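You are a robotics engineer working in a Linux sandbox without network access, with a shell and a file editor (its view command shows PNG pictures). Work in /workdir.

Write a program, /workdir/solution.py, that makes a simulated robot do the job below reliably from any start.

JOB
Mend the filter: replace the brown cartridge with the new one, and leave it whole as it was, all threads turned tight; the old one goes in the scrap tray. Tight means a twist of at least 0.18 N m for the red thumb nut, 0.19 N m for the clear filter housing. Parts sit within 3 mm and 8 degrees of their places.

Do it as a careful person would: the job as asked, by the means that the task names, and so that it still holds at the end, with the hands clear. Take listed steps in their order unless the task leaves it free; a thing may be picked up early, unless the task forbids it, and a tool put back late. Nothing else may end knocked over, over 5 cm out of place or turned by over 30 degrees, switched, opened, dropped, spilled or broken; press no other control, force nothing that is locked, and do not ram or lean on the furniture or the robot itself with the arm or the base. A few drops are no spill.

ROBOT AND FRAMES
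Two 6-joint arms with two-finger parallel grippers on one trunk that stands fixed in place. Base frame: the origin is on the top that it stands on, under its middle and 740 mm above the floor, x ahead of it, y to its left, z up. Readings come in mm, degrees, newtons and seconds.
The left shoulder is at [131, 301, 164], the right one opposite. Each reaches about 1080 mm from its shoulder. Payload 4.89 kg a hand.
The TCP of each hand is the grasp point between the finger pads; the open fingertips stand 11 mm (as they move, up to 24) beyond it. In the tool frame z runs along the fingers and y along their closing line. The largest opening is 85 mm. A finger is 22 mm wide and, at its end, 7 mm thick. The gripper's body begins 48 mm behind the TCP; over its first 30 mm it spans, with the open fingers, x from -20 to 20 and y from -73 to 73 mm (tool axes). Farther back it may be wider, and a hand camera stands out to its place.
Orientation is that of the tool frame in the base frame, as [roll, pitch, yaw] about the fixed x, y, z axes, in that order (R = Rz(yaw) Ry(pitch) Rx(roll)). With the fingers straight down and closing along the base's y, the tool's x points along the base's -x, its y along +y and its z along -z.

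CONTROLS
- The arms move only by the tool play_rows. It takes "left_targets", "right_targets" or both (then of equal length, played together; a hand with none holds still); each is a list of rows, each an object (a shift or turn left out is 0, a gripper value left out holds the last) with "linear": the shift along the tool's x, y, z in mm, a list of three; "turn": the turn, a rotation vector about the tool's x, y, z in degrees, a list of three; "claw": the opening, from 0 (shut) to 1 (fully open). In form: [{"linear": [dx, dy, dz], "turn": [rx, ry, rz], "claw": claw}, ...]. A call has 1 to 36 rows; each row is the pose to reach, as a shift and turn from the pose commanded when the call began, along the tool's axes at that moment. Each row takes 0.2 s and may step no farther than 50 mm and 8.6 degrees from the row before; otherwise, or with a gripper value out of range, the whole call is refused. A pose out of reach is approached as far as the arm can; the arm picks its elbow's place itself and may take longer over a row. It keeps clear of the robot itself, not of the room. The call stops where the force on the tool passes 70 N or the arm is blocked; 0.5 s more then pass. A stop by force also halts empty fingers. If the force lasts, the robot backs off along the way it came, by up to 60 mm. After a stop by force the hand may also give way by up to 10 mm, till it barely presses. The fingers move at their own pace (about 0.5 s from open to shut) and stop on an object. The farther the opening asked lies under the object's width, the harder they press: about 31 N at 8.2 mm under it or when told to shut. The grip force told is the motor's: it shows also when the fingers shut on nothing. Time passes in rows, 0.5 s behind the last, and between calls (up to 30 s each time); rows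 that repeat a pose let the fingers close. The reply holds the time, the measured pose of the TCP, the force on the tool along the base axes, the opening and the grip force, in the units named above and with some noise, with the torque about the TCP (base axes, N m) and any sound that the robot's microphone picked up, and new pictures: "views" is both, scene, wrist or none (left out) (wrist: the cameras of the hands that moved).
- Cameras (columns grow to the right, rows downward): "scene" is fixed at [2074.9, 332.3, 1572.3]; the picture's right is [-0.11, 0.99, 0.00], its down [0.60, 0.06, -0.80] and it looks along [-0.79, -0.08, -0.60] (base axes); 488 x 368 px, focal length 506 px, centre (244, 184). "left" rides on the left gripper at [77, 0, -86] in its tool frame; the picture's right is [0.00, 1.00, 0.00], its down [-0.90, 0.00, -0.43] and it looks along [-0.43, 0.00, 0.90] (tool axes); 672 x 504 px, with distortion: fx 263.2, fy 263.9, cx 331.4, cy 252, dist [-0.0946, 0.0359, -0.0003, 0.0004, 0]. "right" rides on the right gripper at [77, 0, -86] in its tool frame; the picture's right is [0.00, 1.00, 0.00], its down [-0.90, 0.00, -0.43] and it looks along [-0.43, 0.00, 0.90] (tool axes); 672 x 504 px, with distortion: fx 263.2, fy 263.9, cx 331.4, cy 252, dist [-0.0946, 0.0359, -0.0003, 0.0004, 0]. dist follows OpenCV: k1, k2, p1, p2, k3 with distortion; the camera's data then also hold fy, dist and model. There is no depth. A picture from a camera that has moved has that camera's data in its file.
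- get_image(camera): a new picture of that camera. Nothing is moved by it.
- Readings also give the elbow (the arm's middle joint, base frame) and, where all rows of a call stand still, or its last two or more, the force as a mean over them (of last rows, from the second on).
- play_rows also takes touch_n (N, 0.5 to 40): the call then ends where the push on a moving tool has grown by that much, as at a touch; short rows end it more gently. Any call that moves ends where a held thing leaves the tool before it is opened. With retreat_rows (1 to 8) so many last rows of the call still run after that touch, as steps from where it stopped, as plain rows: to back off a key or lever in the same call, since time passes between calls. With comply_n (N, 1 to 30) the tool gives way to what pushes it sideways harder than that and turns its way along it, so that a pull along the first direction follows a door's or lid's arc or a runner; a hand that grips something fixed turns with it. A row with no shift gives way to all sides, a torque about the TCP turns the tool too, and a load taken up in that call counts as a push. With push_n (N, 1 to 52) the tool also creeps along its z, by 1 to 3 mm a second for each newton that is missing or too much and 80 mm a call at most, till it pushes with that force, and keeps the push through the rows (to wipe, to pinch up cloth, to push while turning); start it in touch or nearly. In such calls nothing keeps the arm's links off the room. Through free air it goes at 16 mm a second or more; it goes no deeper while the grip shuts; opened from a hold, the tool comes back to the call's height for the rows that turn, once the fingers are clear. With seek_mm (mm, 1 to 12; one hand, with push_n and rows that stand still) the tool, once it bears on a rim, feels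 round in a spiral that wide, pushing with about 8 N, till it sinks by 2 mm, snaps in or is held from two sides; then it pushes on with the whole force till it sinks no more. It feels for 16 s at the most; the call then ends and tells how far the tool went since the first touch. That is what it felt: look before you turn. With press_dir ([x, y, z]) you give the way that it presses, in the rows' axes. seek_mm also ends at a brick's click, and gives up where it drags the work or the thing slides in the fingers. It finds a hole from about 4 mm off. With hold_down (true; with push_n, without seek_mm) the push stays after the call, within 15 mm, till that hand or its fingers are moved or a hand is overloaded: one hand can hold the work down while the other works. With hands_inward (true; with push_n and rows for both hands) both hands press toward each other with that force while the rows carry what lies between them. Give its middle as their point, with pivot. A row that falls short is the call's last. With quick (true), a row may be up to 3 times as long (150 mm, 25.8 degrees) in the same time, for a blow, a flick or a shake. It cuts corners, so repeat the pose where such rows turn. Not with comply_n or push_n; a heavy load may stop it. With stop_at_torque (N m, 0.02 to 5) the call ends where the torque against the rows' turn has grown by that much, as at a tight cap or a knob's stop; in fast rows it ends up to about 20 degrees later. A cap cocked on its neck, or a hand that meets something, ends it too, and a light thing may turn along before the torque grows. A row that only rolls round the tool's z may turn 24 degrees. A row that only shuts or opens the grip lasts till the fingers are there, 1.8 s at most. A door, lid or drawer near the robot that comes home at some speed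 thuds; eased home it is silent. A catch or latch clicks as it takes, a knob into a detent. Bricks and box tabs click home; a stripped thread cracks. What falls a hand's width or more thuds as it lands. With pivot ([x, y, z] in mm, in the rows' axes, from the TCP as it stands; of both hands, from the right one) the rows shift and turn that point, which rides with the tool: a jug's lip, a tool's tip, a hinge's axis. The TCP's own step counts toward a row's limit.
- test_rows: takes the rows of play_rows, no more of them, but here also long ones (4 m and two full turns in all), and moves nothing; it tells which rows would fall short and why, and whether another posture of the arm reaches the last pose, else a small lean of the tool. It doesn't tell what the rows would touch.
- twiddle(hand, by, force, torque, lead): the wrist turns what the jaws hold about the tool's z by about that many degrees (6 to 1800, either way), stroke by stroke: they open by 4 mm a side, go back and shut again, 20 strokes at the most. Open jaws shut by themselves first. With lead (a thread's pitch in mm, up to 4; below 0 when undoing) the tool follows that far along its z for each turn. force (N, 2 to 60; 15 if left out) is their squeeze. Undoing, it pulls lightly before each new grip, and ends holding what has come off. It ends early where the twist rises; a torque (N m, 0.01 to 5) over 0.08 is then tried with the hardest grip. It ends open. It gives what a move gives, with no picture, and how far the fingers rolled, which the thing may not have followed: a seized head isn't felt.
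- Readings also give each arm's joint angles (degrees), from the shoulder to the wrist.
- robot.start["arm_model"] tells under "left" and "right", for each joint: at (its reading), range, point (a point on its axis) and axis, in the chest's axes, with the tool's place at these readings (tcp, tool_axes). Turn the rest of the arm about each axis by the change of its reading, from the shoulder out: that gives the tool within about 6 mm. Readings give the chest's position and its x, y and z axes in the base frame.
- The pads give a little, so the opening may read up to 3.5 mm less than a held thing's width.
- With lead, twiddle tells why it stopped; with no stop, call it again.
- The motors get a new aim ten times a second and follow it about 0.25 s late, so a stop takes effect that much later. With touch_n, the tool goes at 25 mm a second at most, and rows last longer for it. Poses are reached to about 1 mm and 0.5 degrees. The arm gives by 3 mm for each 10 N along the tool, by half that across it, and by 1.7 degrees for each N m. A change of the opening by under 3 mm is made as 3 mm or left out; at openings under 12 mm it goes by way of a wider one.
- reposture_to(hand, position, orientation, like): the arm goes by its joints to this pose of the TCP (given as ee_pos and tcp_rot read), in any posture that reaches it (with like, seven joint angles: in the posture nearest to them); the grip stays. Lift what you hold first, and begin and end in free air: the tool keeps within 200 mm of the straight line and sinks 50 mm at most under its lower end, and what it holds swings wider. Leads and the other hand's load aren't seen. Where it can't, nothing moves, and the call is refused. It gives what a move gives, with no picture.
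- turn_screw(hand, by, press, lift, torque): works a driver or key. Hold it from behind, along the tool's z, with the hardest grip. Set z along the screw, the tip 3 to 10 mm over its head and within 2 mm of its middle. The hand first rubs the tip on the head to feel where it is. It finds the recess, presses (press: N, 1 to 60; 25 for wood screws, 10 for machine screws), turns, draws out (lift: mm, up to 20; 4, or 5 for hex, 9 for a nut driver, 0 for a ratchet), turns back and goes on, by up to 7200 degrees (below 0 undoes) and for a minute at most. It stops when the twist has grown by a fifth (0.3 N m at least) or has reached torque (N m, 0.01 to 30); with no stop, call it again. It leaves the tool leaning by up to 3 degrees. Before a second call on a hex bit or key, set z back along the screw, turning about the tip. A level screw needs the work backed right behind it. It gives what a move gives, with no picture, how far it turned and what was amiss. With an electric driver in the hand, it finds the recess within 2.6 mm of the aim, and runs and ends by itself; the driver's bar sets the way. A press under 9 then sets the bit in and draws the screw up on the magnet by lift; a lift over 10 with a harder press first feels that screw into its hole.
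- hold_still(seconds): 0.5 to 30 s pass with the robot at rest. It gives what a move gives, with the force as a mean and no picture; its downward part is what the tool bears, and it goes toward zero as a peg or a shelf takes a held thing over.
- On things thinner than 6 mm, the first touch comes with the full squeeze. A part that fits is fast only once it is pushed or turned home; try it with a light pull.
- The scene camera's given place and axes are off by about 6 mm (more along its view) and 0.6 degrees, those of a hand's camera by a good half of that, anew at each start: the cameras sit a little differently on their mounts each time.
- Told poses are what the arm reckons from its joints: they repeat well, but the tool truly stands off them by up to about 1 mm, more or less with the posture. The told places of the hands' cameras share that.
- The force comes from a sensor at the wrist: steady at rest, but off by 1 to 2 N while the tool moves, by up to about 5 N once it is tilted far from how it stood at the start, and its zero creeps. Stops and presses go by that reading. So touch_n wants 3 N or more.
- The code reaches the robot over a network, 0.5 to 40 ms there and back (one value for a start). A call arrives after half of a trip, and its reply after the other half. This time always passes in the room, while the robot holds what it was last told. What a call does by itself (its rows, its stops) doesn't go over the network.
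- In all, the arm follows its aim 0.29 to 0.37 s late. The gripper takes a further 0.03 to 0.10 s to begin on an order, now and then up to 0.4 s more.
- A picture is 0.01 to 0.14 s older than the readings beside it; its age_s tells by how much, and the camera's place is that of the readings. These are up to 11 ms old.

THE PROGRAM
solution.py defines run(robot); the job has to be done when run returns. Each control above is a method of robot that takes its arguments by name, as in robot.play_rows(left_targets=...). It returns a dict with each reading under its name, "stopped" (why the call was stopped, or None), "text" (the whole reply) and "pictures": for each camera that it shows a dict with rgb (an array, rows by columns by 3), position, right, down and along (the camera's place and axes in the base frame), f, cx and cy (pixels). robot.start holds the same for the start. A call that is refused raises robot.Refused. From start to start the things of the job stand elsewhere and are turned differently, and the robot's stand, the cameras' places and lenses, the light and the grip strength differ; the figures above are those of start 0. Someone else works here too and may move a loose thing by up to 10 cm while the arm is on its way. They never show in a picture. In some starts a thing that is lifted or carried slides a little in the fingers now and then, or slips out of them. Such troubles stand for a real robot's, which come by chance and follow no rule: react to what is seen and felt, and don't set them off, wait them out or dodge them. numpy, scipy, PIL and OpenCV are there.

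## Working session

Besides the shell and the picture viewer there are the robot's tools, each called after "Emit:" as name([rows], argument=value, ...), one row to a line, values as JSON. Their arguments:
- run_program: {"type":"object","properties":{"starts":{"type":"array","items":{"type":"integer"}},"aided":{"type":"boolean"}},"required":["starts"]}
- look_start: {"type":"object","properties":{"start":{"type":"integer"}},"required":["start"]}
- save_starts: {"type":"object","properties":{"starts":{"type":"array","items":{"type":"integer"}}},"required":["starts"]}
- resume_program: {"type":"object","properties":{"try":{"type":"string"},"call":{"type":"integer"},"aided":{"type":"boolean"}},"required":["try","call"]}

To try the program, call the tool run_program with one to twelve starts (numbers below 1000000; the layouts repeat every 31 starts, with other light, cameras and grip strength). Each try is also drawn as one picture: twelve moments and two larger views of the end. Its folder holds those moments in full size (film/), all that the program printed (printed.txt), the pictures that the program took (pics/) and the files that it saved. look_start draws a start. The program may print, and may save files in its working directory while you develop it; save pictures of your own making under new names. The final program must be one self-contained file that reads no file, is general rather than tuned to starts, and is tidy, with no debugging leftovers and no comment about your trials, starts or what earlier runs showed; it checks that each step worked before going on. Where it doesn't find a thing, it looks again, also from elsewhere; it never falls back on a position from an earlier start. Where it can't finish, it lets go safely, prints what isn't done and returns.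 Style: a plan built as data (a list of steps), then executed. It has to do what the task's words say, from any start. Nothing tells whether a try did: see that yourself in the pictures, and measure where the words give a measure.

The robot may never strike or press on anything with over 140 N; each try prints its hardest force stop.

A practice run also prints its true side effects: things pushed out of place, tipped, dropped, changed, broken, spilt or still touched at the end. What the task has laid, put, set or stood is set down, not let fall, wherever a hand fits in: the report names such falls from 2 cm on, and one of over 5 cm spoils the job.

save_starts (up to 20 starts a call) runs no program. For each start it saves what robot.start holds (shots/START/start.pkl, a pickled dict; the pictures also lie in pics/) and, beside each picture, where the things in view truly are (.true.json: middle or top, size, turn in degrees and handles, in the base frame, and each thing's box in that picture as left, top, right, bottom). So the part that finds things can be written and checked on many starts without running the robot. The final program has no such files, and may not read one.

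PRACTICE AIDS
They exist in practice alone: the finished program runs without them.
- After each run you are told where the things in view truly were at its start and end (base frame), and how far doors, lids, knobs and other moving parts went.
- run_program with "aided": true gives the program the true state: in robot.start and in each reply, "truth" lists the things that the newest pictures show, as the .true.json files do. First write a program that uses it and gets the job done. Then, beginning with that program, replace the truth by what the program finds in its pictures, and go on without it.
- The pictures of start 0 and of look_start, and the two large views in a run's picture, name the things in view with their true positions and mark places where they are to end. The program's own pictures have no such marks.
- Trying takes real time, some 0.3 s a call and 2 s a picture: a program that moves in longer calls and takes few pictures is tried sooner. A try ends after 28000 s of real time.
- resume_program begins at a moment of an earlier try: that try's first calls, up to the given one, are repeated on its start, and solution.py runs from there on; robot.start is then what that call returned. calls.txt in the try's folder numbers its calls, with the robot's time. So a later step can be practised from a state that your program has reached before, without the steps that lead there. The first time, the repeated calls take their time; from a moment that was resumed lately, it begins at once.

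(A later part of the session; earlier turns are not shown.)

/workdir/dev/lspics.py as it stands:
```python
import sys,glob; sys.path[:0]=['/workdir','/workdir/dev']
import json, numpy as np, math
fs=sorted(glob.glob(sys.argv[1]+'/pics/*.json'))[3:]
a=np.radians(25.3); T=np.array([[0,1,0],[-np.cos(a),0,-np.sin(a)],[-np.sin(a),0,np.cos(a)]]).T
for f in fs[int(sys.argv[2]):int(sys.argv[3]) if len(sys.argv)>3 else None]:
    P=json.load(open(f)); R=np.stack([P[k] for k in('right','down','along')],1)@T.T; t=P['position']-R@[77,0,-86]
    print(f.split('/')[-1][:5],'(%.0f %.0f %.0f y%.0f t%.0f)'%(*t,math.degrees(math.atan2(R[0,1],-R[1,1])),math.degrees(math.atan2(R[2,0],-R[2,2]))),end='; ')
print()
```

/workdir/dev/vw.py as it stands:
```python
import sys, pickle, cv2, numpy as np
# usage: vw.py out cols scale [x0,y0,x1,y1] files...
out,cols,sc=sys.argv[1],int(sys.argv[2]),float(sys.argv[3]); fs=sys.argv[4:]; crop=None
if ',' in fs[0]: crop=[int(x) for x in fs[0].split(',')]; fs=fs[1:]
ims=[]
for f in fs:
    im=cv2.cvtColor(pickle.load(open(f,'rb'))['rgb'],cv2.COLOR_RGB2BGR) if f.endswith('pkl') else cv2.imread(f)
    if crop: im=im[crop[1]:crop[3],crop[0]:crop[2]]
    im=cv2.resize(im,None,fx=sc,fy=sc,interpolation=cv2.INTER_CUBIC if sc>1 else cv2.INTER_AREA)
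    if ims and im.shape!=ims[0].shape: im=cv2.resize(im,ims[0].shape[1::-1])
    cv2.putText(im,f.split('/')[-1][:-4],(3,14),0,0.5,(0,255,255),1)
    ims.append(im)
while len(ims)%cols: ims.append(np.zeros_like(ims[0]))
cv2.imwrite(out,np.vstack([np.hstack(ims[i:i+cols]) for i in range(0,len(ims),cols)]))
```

View /tmp/a.png

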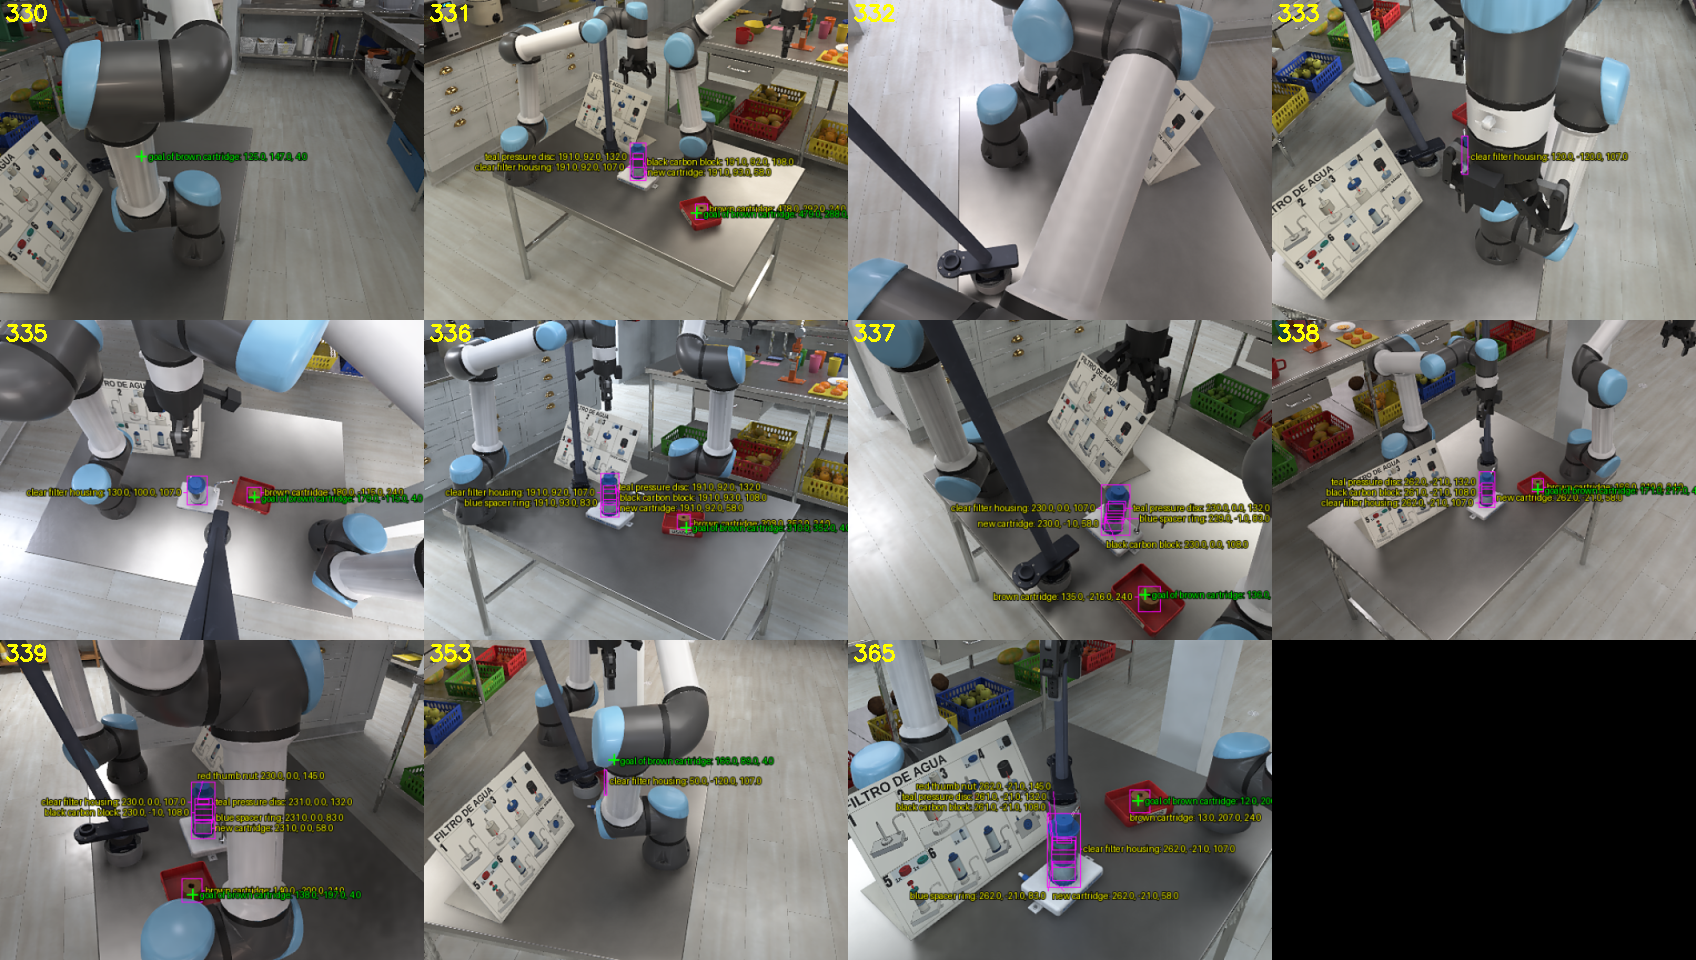

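```bash
cd /workdir; export OMP_NUM_THREADS=1; F=""; for s in 330 353 332 333; do P=($(ls runs/032_start$s/pics/*.png)); n=${#P[@]}; F="$F ${P[$((n-7))]} ${P[$((n-4))]} ${P[$((n-3))]} ${P[$((n-1))]}"; done; python3 dev/vw.py /tmp/a.png 4 0.5 $F; python3 dev/lspics.py runs/032_start331 28 42;  python3 dev/lspics.py runs/032_start332 28 42; P=($(ls runs/032_start331/pics/*.png)); python3 dev/vw.py /tmp/b.png 3 0.65 ${P[42]} ${P[43]} ${P[44]} runs/032_start332/pics/{327,331,333}_right.png
```

```text
246_r (271 -69 108 y-110 t-0); 255_r (392 12 98 y-120 t-0); 260_r (391 12 97 y-120 t-0); 272_r (480 285 111 y110 t30); 277_r (481 285 112 y110 t30); 281_r (202 -120 108 y-160 t30); 290_r (193 86 218 y100 t30); 294_r (194 85 76 y100 t30); 299_r (392 11 97 y-120 t-0); 307_r (192 92 208 y-100 t-0); 312_r (192 92 105 y-100 t-0); 316_r (272 -65 108 y-120 t-0); 322_r (272 -67 262 y-120 t15); 324_r (213 -61 108 y-100 t-0); 
239_r (311 258 97 y130 t-0); 250_r (391 179 107 y140 t-0); 256_r (390 179 110 y140 t-0); 267_r (191 -60 97 y-120 t-0); 272_r (190 -60 97 y-120 t-0); 283_r (116 -183 112 y-150 t30); 288_r (115 -183 111 y-150 t30); 293_r (200 271 108 y160 t30); 301_r (231 105 218 y-90 t30); 306_r (230 106 76 y-90 t30); 310_r (192 -59 97 y-120 t-0); 319_r (231 99 207 y-80 t-0); 323_r (231 100 104 y-80 t-0); 327_r (388 181 107 y-140 t-0); 
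```

View /tmp/a.png

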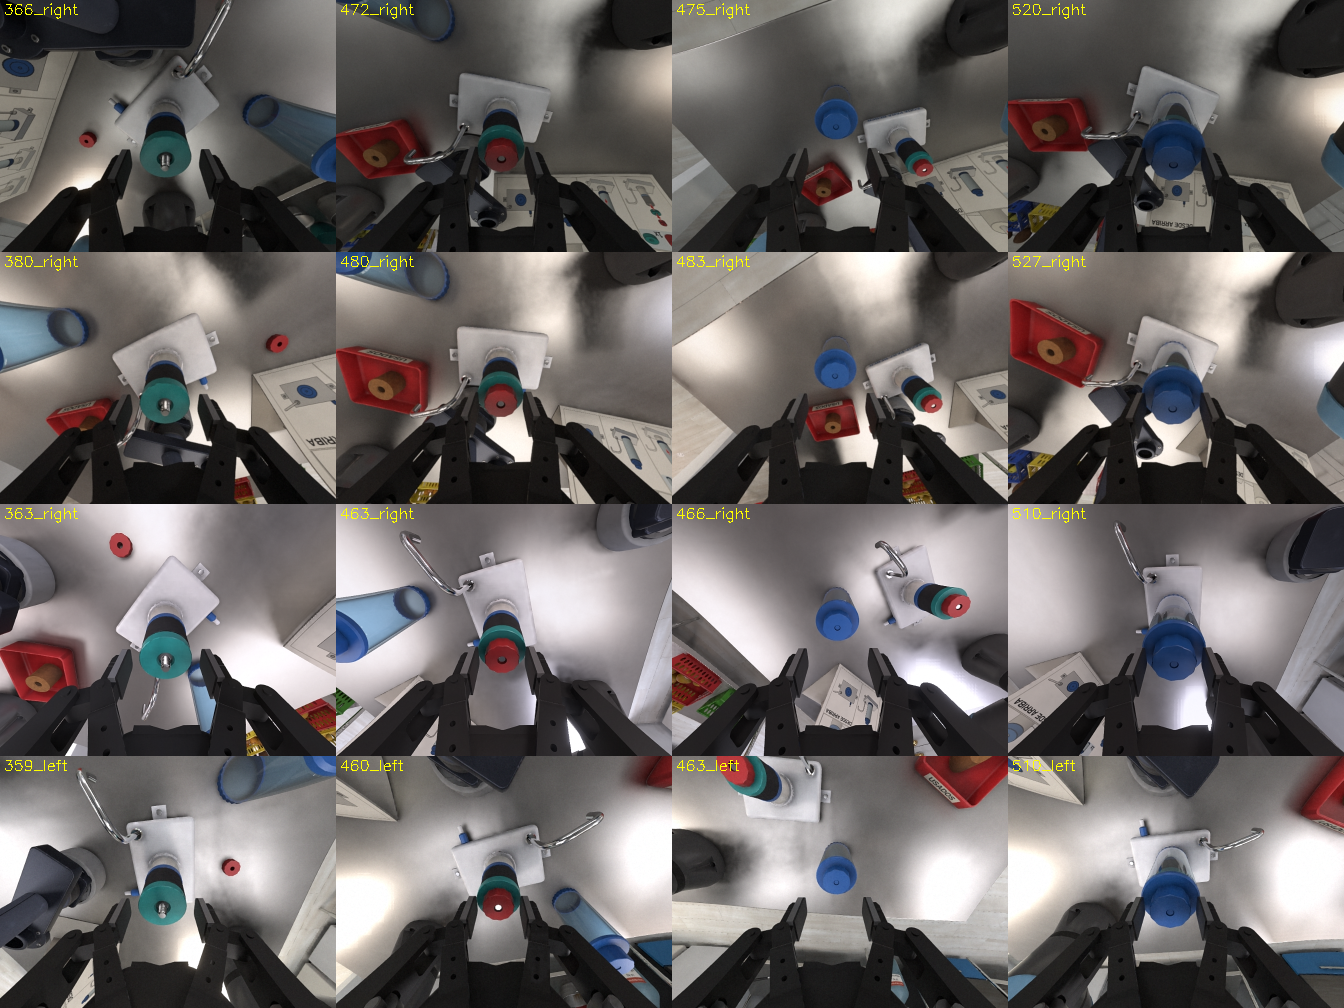

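View /tmp/b.png

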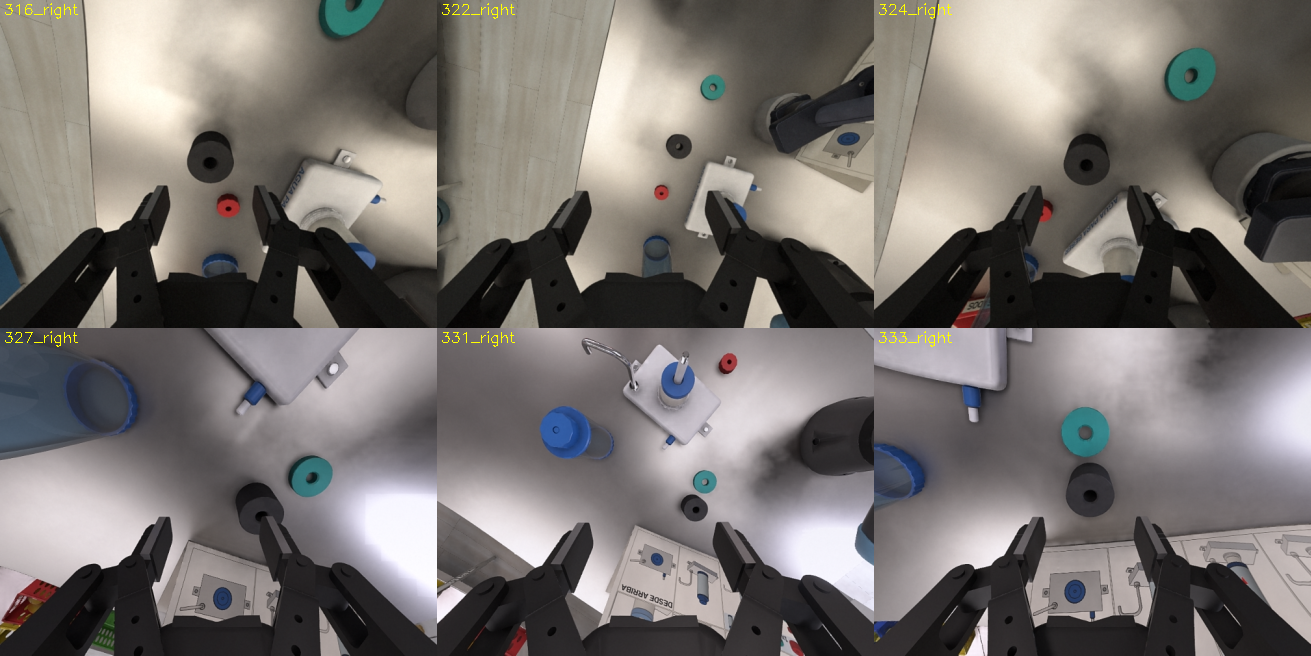

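Emit:
run_program(starts=[340,341,342,343,375,345,346,347,348,349])

```text
start 340: the program ran to its end; ended at 961 s after 489 calls; force stops 0; side effects: none; picture: runs/033_start340/film.png
truly, at the start (base frame, mm): new cartridge middle [227.0, 291.0, 20.0], turned -70.0 degrees; blue spacer ring middle [230.0, 100.0, 83.0], turned -90.0 degrees; black carbon block middle [230.0, 100.0, 108.0], turned -90.0 degrees; teal pressure disc middle [230.0, 100.0, 132.0], turned -90.0 degrees; red thumb nut middle [230.0, 100.0, 145.0], turned -90.0 degrees; clear filter housing middle [230.0, 100.0, 107.0], turned -90.0 degrees; brown cartridge middle [230.0, 100.0, 58.0], turned -90.0 degrees; filter scrap top [116.0, -162.0, 4.0], turned -80.0 degrees; leaflet middle [509.0, 270.0, 133.0], turned -103.0 degrees
truly, at the end (base frame, mm): new cartridge middle [230.0, 100.0, 58.0], turned -10.0 degrees; blue spacer ring middle [230.0, 100.0, 83.0], turned -54.0 degrees; black carbon block middle [230.0, 99.0, 108.0], turned -49.0 degrees; teal pressure disc middle [230.0, 100.0, 132.0], turned -89.0 degrees; red thumb nut middle [230.0, 100.0, 145.0], turned -89.0 degrees; clear filter housing middle [230.0, 100.0, 107.0], turned 97.0 degrees; brown cartridge middle [118.0, -160.0, 24.0], turned 171.0 degrees; filter scrap top [116.0, -162.0, 4.0], turned -80.0 degrees
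Done: look round
Done: measure the leaflet
Done: choose the working arm
Done: measure the filter
Done: unscrew the housing and set it aside
Done: measure the nut
Done: unscrew the nut and set it aside
Done: set the disc aside
Done: set the carbon block aside
Done: set the spacer aside
Done: put the brown cartridge in the scrap tray
Done: put the new cartridge on
Done: put the spacer back
Done: put the carbon block back
Trouble: what the hand held slipped out of it.
Done: put the disc back
Done: screw the nut on tight
Trouble: what the hand held slipped out of it.
Done: screw the housing on tight
Done: take the hand away

start 341: the program ran to its end; ended at 993 s after 481 calls; force stops 0; side effects: none; picture: runs/033_start341/film.png
truly, at the start (base frame, mm): new cartridge middle [192.0, -47.0, 20.0], turned 134.0 degrees; blue spacer ring middle [191.0, 92.0, 83.0], turned 45.0 degrees; black carbon block middle [191.0, 92.0, 108.0], turned 45.0 degrees; teal pressure disc middle [191.0, 92.0, 132.0], turned 45.0 degrees; red thumb nut middle [191.0, 92.0, 145.0], turned 45.0 degrees; clear filter housing middle [191.0, 92.0, 107.0], turned 45.0 degrees; brown cartridge middle [191.0, 92.0, 58.0], turned 45.0 degrees; filter scrap top [338.0, 280.0, 4.0], turned 9.0 degrees; scrap tray middle [338.0, 280.0, 18.0], turned 9.0 degrees
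truly, at the end (base frame, mm): new cartridge middle [191.0, 93.0, 58.0], turned 124.0 degrees; blue spacer ring middle [191.0, 91.0, 83.0], turned 25.0 degrees; black carbon block middle [191.0, 92.0, 108.0], turned 149.0 degrees; teal pressure disc middle [191.0, 92.0, 132.0], turned -2.0 degrees; red thumb nut middle [191.0, 92.0, 145.0], turned -150.0 degrees; clear filter housing middle [191.0, 92.0, 107.0], turned -136.0 degrees; brown cartridge middle [339.0, 280.0, 24.0], turned 45.0 degrees; filter scrap top [338.0, 280.0, 4.0], turned 9.0 degrees
Done: look round
Done: measure the leaflet
Done: choose the working arm
Done: measure the filter
Done: unscrew the housing and set it aside
Done: measure the nut
Done: unscrew the nut and set it aside
Done: set the disc aside
Trouble: what the hand held slipped out of it.
Done: set the carbon block aside
Done: set the spacer aside
Done: put the brown cartridge in the scrap tray
Done: put the new cartridge on
Done: put the spacer back
Trouble: what the hand held slipped out of it.
Done: put the carbon block back
Done: put the disc back
Done: screw the nut on tight
Done: screw the housing on tight
Done: take the hand away

start 342: the program ran to its end; ended at 994 s after 475 calls; force stops 0; side effects: none; picture: runs/033_start342/film.png
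truly, at the start (base frame, mm): new cartridge middle [29.0, -255.0, 20.0], turned -132.0 degrees; blue spacer ring middle [85.0, -85.0, 83.0], turned 45.0 degrees; black carbon block middle [85.0, -85.0, 108.0], turned 45.0 degrees; teal pressure disc middle [85.0, -85.0, 132.0], turned 45.0 degrees; red thumb nut middle [85.0, -85.0, 145.0], turned 45.0 degrees; clear filter housing middle [85.0, -85.0, 107.0], turned 45.0 degrees; brown cartridge middle [85.0, -85.0, 58.0], turned 45.0 degrees; filter scrap top [344.0, 70.0, 4.0], turned 81.0 degrees; scrap tray middle [344.0, 70.0, 18.0], turned 81.0 degrees
truly, at the end (base frame, mm): new cartridge middle [85.0, -84.0, 58.0], turned 72.0 degrees; blue spacer ring middle [85.0, -84.0, 83.0], turned -134.0 degrees; black carbon block middle [85.0, -84.0, 108.0], turned 55.0 degrees; teal pressure disc middle [85.0, -84.0, 132.0], turned 85.0 degrees; clear filter housing middle [85.0, -85.0, 107.0], turned 57.0 degrees; brown cartridge middle [342.0, 70.0, 24.0], turned 75.0 degrees; filter scrap top [344.0, 70.0, 4.0], turned 81.0 degrees
Done: look round
Done: measure the leaflet
Done: choose the working arm
Done: measure the filter
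Done: unscrew the housing and set it aside
Done: measure the nut
Done: unscrew the nut and set it aside
Done: set the disc aside
Done: set the carbon block aside
Trouble: what the hand held slipped out of it.
Done: set the spacer aside
Done: put the brown cartridge in the scrap tray
Done: put the new cartridge on
Done: put the spacer back
Done: put the carbon block back
Done: put the disc back
Done: screw the nut on tight
Done: screw the housing on tight
Done: take the hand away

start 343: the program ran to its end; ended at 945 s after 469 calls; force stops 0; side effects: none; picture: runs/033_start343/film.png
truly, at the start (base frame, mm): new cartridge middle [20.0, -170.0, 20.0], turned -133.0 degrees; black carbon block middle [156.0, -14.0, 108.0], turned 45.0 degrees; teal pressure disc middle [156.0, -14.0, 132.0], turned 45.0 degrees; clear filter housing middle [156.0, -14.0, 107.0], turned 45.0 degrees; brown cartridge middle [156.0, -14.0, 58.0], turned 45.0 degrees; filter scrap top [322.0, 137.0, 4.0], turned 57.0 degrees; scrap tray middle [322.0, 137.0, 18.0], turned 57.0 degrees
truly, at the end (base frame, mm): new cartridge middle [156.0, -14.0, 58.0], turned -3.0 degrees; blue spacer ring middle [156.0, -13.0, 83.0], turned 115.0 degrees; black carbon block middle [155.0, -14.0, 108.0], turned 35.0 degrees; teal pressure disc middle [156.0, -14.0, 132.0], turned 165.0 degrees; clear filter housing middle [156.0, -14.0, 107.0], turned -129.0 degrees; brown cartridge middle [321.0, 141.0, 24.0], turned 65.0 degrees; filter scrap top [322.0, 137.0, 4.0], turned 57.0 degrees
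Done: look round
Done: measure the leaflet
Done: choose the working arm
Done: measure the filter
Done: unscrew the housing and set it aside
Done: measure the nut
Done: unscrew the nut and set it aside
Done: set the disc aside
Done: set the carbon block aside
Done: set the spacer aside
Done: put the brown cartridge in the scrap tray
Done: put the new cartridge on
Done: put the spacer back
Done: put the carbon block back
Done: put the disc back
Trouble: the fingers did not close on the red thumb nut.
Done: screw the nut on tight
Done: screw the housing on tight
Done: take the hand away

start 375: the program ran to its end; ended at 898 s after 455 calls; force stops 0; side effects: none; picture: runs/033_start375/film.png
truly, at the start (base frame, mm): new cartridge middle [323.0, -72.0, 20.0], turned 74.0 degrees; blue spacer ring middle [226.0, -14.0, 83.0], turned 45.0 degrees; black carbon block middle [226.0, -14.0, 108.0], turned 45.0 degrees; teal pressure disc middle [226.0, -14.0, 132.0], turned 45.0 degrees; red thumb nut middle [226.0, -14.0, 145.0], turned 45.0 degrees; clear filter housing middle [226.0, -14.0, 107.0], turned 45.0 degrees; brown cartridge middle [226.0, -14.0, 58.0], turned 45.0 degrees; filter scrap top [490.0, 179.0, 4.0], turned 68.0 degrees; scrap tray middle [490.0, 179.0, 18.0], turned 68.0 degrees
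truly, at the end (base frame, mm): new cartridge middle [227.0, -14.0, 58.0], turned 44.0 degrees; blue spacer ring middle [227.0, -14.0, 83.0], turned 34.0 degrees; black carbon block middle [226.0, -13.0, 108.0], turned -35.0 degrees; teal pressure disc middle [227.0, -13.0, 132.0], turned 14.0 degrees; red thumb nut middle [226.0, -14.0, 145.0], turned -52.0 degrees; clear filter housing middle [226.0, -14.0, 107.0], turned -128.0 degrees; brown cartridge middle [486.0, 175.0, 24.0], turned 92.0 degrees; filter scrap top [490.0, 179.0, 4.0], turned 68.0 degrees
Done: look round
Done: measure the leaflet
Done: choose the working arm
Done: measure the filter
Done: unscrew the housing and set it aside
Done: measure the nut
Done: unscrew the nut and set it aside
Done: set the disc aside
Done: set the carbon block aside
Done: set the spacer aside
Done: put the brown cartridge in the scrap tray
Done: put the new cartridge on
Done: put the spacer back
Done: put the carbon block back
Done: put the disc back
Done: screw the nut on tight
Done: screw the housing on tight
Done: take the hand away

start 345: the program ran to its end; ended at 700 s after 340 calls; force stops 0; side effects: none; picture: runs/033_start345/film.png
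truly, at the start (base frame, mm): blue spacer ring middle [230.0, 0.0, 83.0], turned -90.0 degrees; black carbon block middle [230.0, 0.0, 108.0], turned -90.0 degrees; teal pressure disc middle [230.0, 0.0, 132.0], turned -90.0 degrees; clear filter housing middle [230.0, 0.0, 107.0], turned -90.0 degrees; brown cartridge middle [230.0, 0.0, 58.0], turned -90.0 degrees; leaflet middle [478.0, 237.0, 133.0], turned -85.0 degrees
truly, at the end (base frame, mm): new cartridge middle [176.0, 291.0, 20.0], turned 60.0 degrees; blue spacer ring middle [230.0, 0.0, 84.0], turned -90.0 degrees; black carbon block middle [230.0, 0.0, 108.0], turned -90.0 degrees; teal pressure disc middle [230.0, 0.0, 133.0], turned -90.0 degrees; red thumb nut middle [349.0, -71.0, 15.0], turned 160.0 degrees; clear filter housing middle [110.0, 138.0, 81.0], turned 90.0 degrees; brown cartridge middle [230.0, 0.0, 58.0], turned -90.0 degrees; filter scrap top [133.0, -225.0, 4.0], turned -108.0 degrees
Done: look round
Done: measure the leaflet
Done: choose the working arm
Done: measure the filter
Done: unscrew the housing and set it aside
Done: measure the nut
Trouble: what the hand held slipped out of it.
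Trouble: the fingers did not close on the red thumb nut.
Trouble: the red thumb nut is not to be seen.
Trouble: the red thumb nut is not to be seen.
Trouble: the red thumb nut is not to be seen.
Trouble: the red thumb nut is not to be seen.
Stopped: it did not work in 6 attempts.
Not done: unscrew the nut and set it aside; set the disc aside; set the carbon block aside; set the spacer aside; put the brown cartridge in the scrap tray; put the new cartridge on; put the spacer back; put the carbon block back; put the disc back; screw the nut on tight; screw the housing on tight; take the hand away.

start 346: the program ran to its end; ended at 963 s after 466 calls; force stops 0; side effects: none; picture: runs/033_start346/film.png
truly, at the start (base frame, mm): new cartridge middle [92.0, -209.0, 20.0], turned 22.0 degrees; blue spacer ring middle [50.0, -120.0, 83.0], turned 45.0 degrees; black carbon block middle [50.0, -120.0, 108.0], turned 45.0 degrees; teal pressure disc middle [50.0, -120.0, 132.0], turned 45.0 degrees; red thumb nut middle [50.0, -120.0, 145.0], turned 45.0 degrees; clear filter housing middle [50.0, -120.0, 107.0], turned 45.0 degrees; brown cartridge middle [50.0, -120.0, 58.0], turned 45.0 degrees; filter scrap top [235.0, 127.0, 4.0], turned 70.0 degrees; scrap tray middle [235.0, 127.0, 18.0], turned 70.0 degrees
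truly, at the end (base frame, mm): new cartridge middle [49.0, -119.0, 58.0], turned 62.0 degrees; blue spacer ring middle [50.0, -120.0, 83.0], turned -44.0 degrees; black carbon block middle [50.0, -120.0, 108.0], turned 45.0 degrees; teal pressure disc middle [50.0, -120.0, 132.0], turned -55.0 degrees; red thumb nut middle [50.0, -120.0, 145.0], turned -152.0 degrees; clear filter housing middle [50.0, -120.0, 107.0], turned -127.0 degrees; brown cartridge middle [234.0, 128.0, 24.0], turned 36.0 degrees; filter scrap top [235.0, 127.0, 4.0], turned 70.0 degrees
Done: look round
Done: measure the leaflet
Done: choose the working arm
Done: measure the filter
Done: unscrew the housing and set it aside
Done: measure the nut
Done: unscrew the nut and set it aside
Done: set the disc aside
Done: set the carbon block aside
Done: set the spacer aside
Done: put the brown cartridge in the scrap tray
Done: put the new cartridge on
Done: put the spacer back
Done: put the carbon block back
Done: put the disc back
Done: screw the nut on tight
Done: screw the housing on tight
Done: take the hand away

start 347: the program ran to its end; ended at 936 s after 453 calls; force stops 0; side effects: none; picture: runs/033_start347/film.png
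truly, at the start (base frame, mm): new cartridge middle [260.0, 219.0, 20.0], turned -27.0 degrees; blue spacer ring middle [180.0, 50.0, 83.0], turned -90.0 degrees; black carbon block middle [180.0, 50.0, 108.0], turned -90.0 degrees; teal pressure disc middle [180.0, 50.0, 132.0], turned -90.0 degrees; clear filter housing middle [180.0, 50.0, 107.0], turned -90.0 degrees; brown cartridge middle [180.0, 50.0, 58.0], turned -90.0 degrees; filter scrap top [178.0, -180.0, 4.0], turned -122.0 degrees; leaflet middle [487.0, 346.0, 133.0], turned -77.0 degrees
truly, at the end (base frame, mm): new cartridge middle [180.0, 51.0, 58.0], turned 44.0 degrees; blue spacer ring middle [180.0, 50.0, 83.0], turned -101.0 degrees; black carbon block middle [180.0, 49.0, 108.0], turned -50.0 degrees; teal pressure disc middle [180.0, 50.0, 132.0], turned 11.0 degrees; clear filter housing middle [180.0, 50.0, 107.0], turned 98.0 degrees; brown cartridge middle [187.0, -183.0, 24.0], turned 149.0 degrees; filter scrap top [178.0, -180.0, 4.0], turned -122.0 degrees
Done: look round
Done: measure the leaflet
Done: choose the working arm
Done: measure the filter
Done: unscrew the housing and set it aside
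Done: measure the nut
Done: unscrew the nut and set it aside
Done: set the disc aside
Done: set the carbon block aside
Done: set the spacer aside
Done: put the brown cartridge in the scrap tray
Done: put the new cartridge on
Done: put the spacer back
Done: put the carbon block back
Done: put the disc back
Done: screw the nut on tight
Done: screw the housing on tight
Done: take the hand away

start 348: the program ran to its end; ended at 915 s after 465 calls; force stops 0; side effects: none; picture: runs/033_start348/film.png
truly, at the start (base frame, mm): new cartridge middle [193.0, -243.0, 20.0], turned 78.0 degrees; clear filter housing middle [120.0, -120.0, 107.0], turned 45.0 degrees; filter scrap top [385.0, 103.0, 4.0], turned 80.0 degrees; scrap tray middle [385.0, 103.0, 18.0], turned 80.0 degrees
truly, at the end (base frame, mm): new cartridge middle [121.0, -120.0, 58.0], turned 28.0 degrees; blue spacer ring middle [121.0, -120.0, 83.0], turned 35.0 degrees; black carbon block middle [121.0, -120.0, 108.0], turned 45.0 degrees; teal pressure disc middle [120.0, -120.0, 132.0], turned -19.0 degrees; clear filter housing middle [120.0, -120.0, 107.0], turned -128.0 degrees; brown cartridge middle [386.0, 105.0, 24.0], turned 165.0 degrees; filter scrap top [385.0, 103.0, 4.0], turned 80.0 degrees
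Done: look round
Done: measure the leaflet
Done: choose the working arm
Done: measure the filter
Done: unscrew the housing and set it aside
Done: measure the nut
Done: unscrew the nut and set it aside
Done: set the disc aside
Done: set the carbon block aside
Done: set the spacer aside
Done: put the brown cartridge in the scrap tray
Done: put the new cartridge on
Done: put the spacer back
Done: put the carbon block back
Trouble: the fingers did not close on the teal disc.
Done: put the disc back
Done: screw the nut on tight
Done: screw the housing on tight
Done: take the hand away

start 349: the program ran to its end; ended at 916 s after 452 calls; force stops 0; side effects: none; picture: runs/033_start349/film.png
truly, at the start (base frame, mm): new cartridge middle [315.0, 107.0, 20.0], turned -12.0 degrees; blue spacer ring middle [230.0, 100.0, 83.0], turned -90.0 degrees; black carbon block middle [230.0, 100.0, 108.0], turned -90.0 degrees; teal pressure disc middle [230.0, 100.0, 132.0], turned -90.0 degrees; clear filter housing middle [230.0, 100.0, 107.0], turned -90.0 degrees; brown cartridge middle [230.0, 100.0, 58.0], turned -90.0 degrees; filter scrap top [130.0, -233.0, 4.0], turned -89.0 degrees; leaflet middle [523.0, 174.0, 133.0], turned -111.0 degrees
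truly, at the end (base frame, mm): new cartridge middle [230.0, 101.0, 58.0], turned 164.0 degrees; black carbon block middle [230.0, 99.0, 108.0], turned 67.0 degrees; clear filter housing middle [230.0, 100.0, 107.0], turned -81.0 degrees; brown cartridge middle [128.0, -232.0, 24.0], turned 156.0 degrees; filter scrap top [130.0, -233.0, 4.0], turned -89.0 degrees
Done: look round
Done: measure the leaflet
Done: choose the working arm
Done: measure the filter
Done: unscrew the housing and set it aside
Done: measure the nut
Done: unscrew the nut and set it aside
Done: set the disc aside
Done: set the carbon block aside
Done: set the spacer aside
Done: put the brown cartridge in the scrap tray
Done: put the new cartridge on
Done: put the spacer back
Done: put the carbon block back
Done: put the disc back
Done: screw the nut on tight
Done: screw the housing on tight
Done: take the hand away
```

```bash
cd /workdir; export OMP_NUM_THREADS=1; python3 dev/lspics.py runs/033_start345 24 45; P=($(ls runs/033_start345/pics/*.png)); echo ${#P[@]}; python3 dev/vw.py /tmp/a.png 3 0.65 ${P[@]:28:6}; grep -n -B3 -A3 "get_image" runs/033_start345/calls.txt | sed -n '/^18[0-9]/,/^21[0-9]/p' | cut -d- -f2- | cut -d: -f2 | tr '\n' ';'
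```

```text
118_l (229 0 201 y-0 t-0); 219_l (337 -47 261 y42 t15); 221_l (337 -47 261 y114 t15); 224_l (338 -46 262 y-174 t15); 226_l (337 -46 261 y-102 t15); 229_l (336 -46 261 y-30 t15); 233_l (476 -126 321 y150 t15); 235_l (457 61 321 y-138 t15); 237_l (272 101 321 y-66 t15); 241_l (347 -70 97 y-20 t-0); 248_l (346 -71 261 y-20 t15); 250_l (347 -71 261 y52 t15); 252_l (348 -71 261 y124 t15); 255_l (348 -70 261 y-164 t15); 257_l (348 -70 261 y-92 t15); 260_l (342 -231 321 y88 t15); 262_l (499 -126 321 y160 t15); 264_l (446 55 320 y-128 t15); 267_l (258 62 320 y-56 t15); 270_l (194 -115 321 y16 t15); 273_l (656 18 380 y-74 t15); 
89
184 339.7 s play_rows;185 340.5 s play_rows;186 342.1 s play_rows;187 342.1 s get_image;188 345.9 s play_rows;189 345.9 s get_image;190 349.6 s play_rows;191 349.6 s get_image;192 353.3 s play_rows;193 353.3 s get_image;194 360.2 s play_rows;195 364.0 s play_rows;196 364.0 s get_image;197 370.5 s play_rows;198 371.3 s play_rows;199 371.3 s get_image;200 375.0 s play_rows;201 375.0 s get_image;202 378.8 s play_rows;203 378.8 s get_image;204 385.7 s play_rows;205 390.3 s play_rows;206 390.3 s get_image;207 392.2 s play_rows;208 394.5 s play_rows;209 395.5 s play_rows;210 396.5 s play_rows;
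```

View /tmp/a.png

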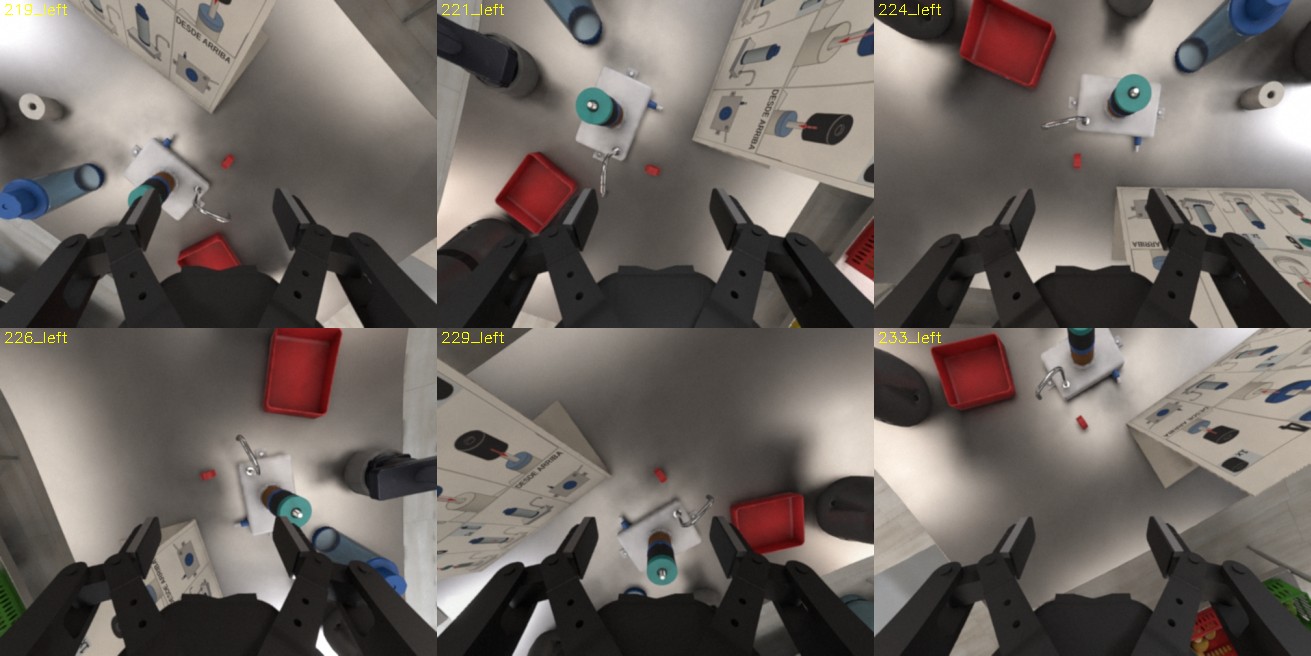

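```bash
cd /workdir; export OMP_NUM_THREADS=1; cat dev/stub_topple.py; cat dev/topple.py; cat dev/evlie2.py; grep -n "lie\|lying" dev/mock.py | head -30
```

```text
import sys; sys.path[:0]=['/workdir','/workdir/dev']
import rec, topple
def run(robot): topple.install(); rec.logged(robot)
"""dev: tip each part out of the fingers once, over the place where it was to be set down"""
import sol, numpy as np
from sol import *
def install(only=None):
    done=set([p for p in (HOUSING,NUT,DISC,CARBON,SPACER,OLD,NEW) if p not in only] if only else []); sd=Job.set_down
    def set_down(self,foot):
        part,arm=self.part,self.arm
        if part in done: return sd(self,foot)
        done.add(part); dice=np.random.default_rng(int(abs(arm.tcp[0]*1000)))
        if part is OLD: self.go_over(self.scene.spot(arm.linkage,self.others(),part,part,[]))
        d=dice.uniform(22,30) if part is HOUSING else dice.uniform(50,65) if part.height>20 else dice.uniform(0,25)
        up=0 if part.height>20 else 90
        goals=[arm.told+[0,0,up,0,s*d] for s in ((-1,) if part.tilt else (1,-1))]
        print('    TOPPLE',part.name,d,self.go(goals))
        arm.fingers(OPEN); arm.rest(); arm.fingers(0)
        raise Trouble('tipped out on purpose')
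    Job.set_down=set_down
    if only: return
    P=sol.PLAN; i=[p[0] for p in P].index('put the new cartridge on')
    P[:]=P[:4]+[('new aside',Job.move,NEW,Job.aside)]+P[4:i]+P[-1:]
"""score the lying detector on all recorded views: true lying parts vs. best false candidate"""
import sys,glob,os; sys.path[:0]=['/workdir','/workdir/dev']
import rec, sol
from sol import *
P=getattr(sol,sys.argv[1]); only=os.environ.get('ONLY')
for f in sys.argv[2:]:
    v=rec.load(f); t=[t for t in v.truth if t['name']==rec.NAMES[P.name]]
    lying=t and t[0]['tilt']>60 and t[0]['centre'][2]>0 and v.P['load']!=P.name
    if only and bool(lying)!=(only=='1'): continue
    if v.tcp[2]>420: continue
    g=level_grid(v.tcp,260,3,P.radius).reshape(-1,3); g=g[v.shows(g)]
    r=fallen(v,P,g)
    hit=[x for x in r if lying and apart(x[1],t[0]['centre'])<10]
    rest=[x for x in r if not any(x is h for h in hit)]
    print(f[-17:-4],'LYING' if lying else '-',*( [t[0]['centre'][:2],'d%.0f'%apart(v.tcp,t[0]['centre']),'z%.0f'%v.tcp[2]] if lying else []),'hit',*['%.2f/%.0f'%(h[0],h[2]) for h in hit[:2]],'other',*['%.2f %s'%(a,b[:2].round()) for a,b,c in rest[:1]],flush=True)
2:events: move:NAME:dx,dy (when hand first comes near), drop:NAME:n:mode (on n-th carry; mode up/lie/flip), quiet"""
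86:                            s.ev.remove(e); s.held=None; s.gap[a]=0; s.foot[part]=at(s.foot[part]+[15,-20,0],{'up':0,'lie':part.radius,'flip':part.height}[e[3]]); s.up[part]={'up':UP,'lie':heading(20),'flip':-UP}[e[3]]
```

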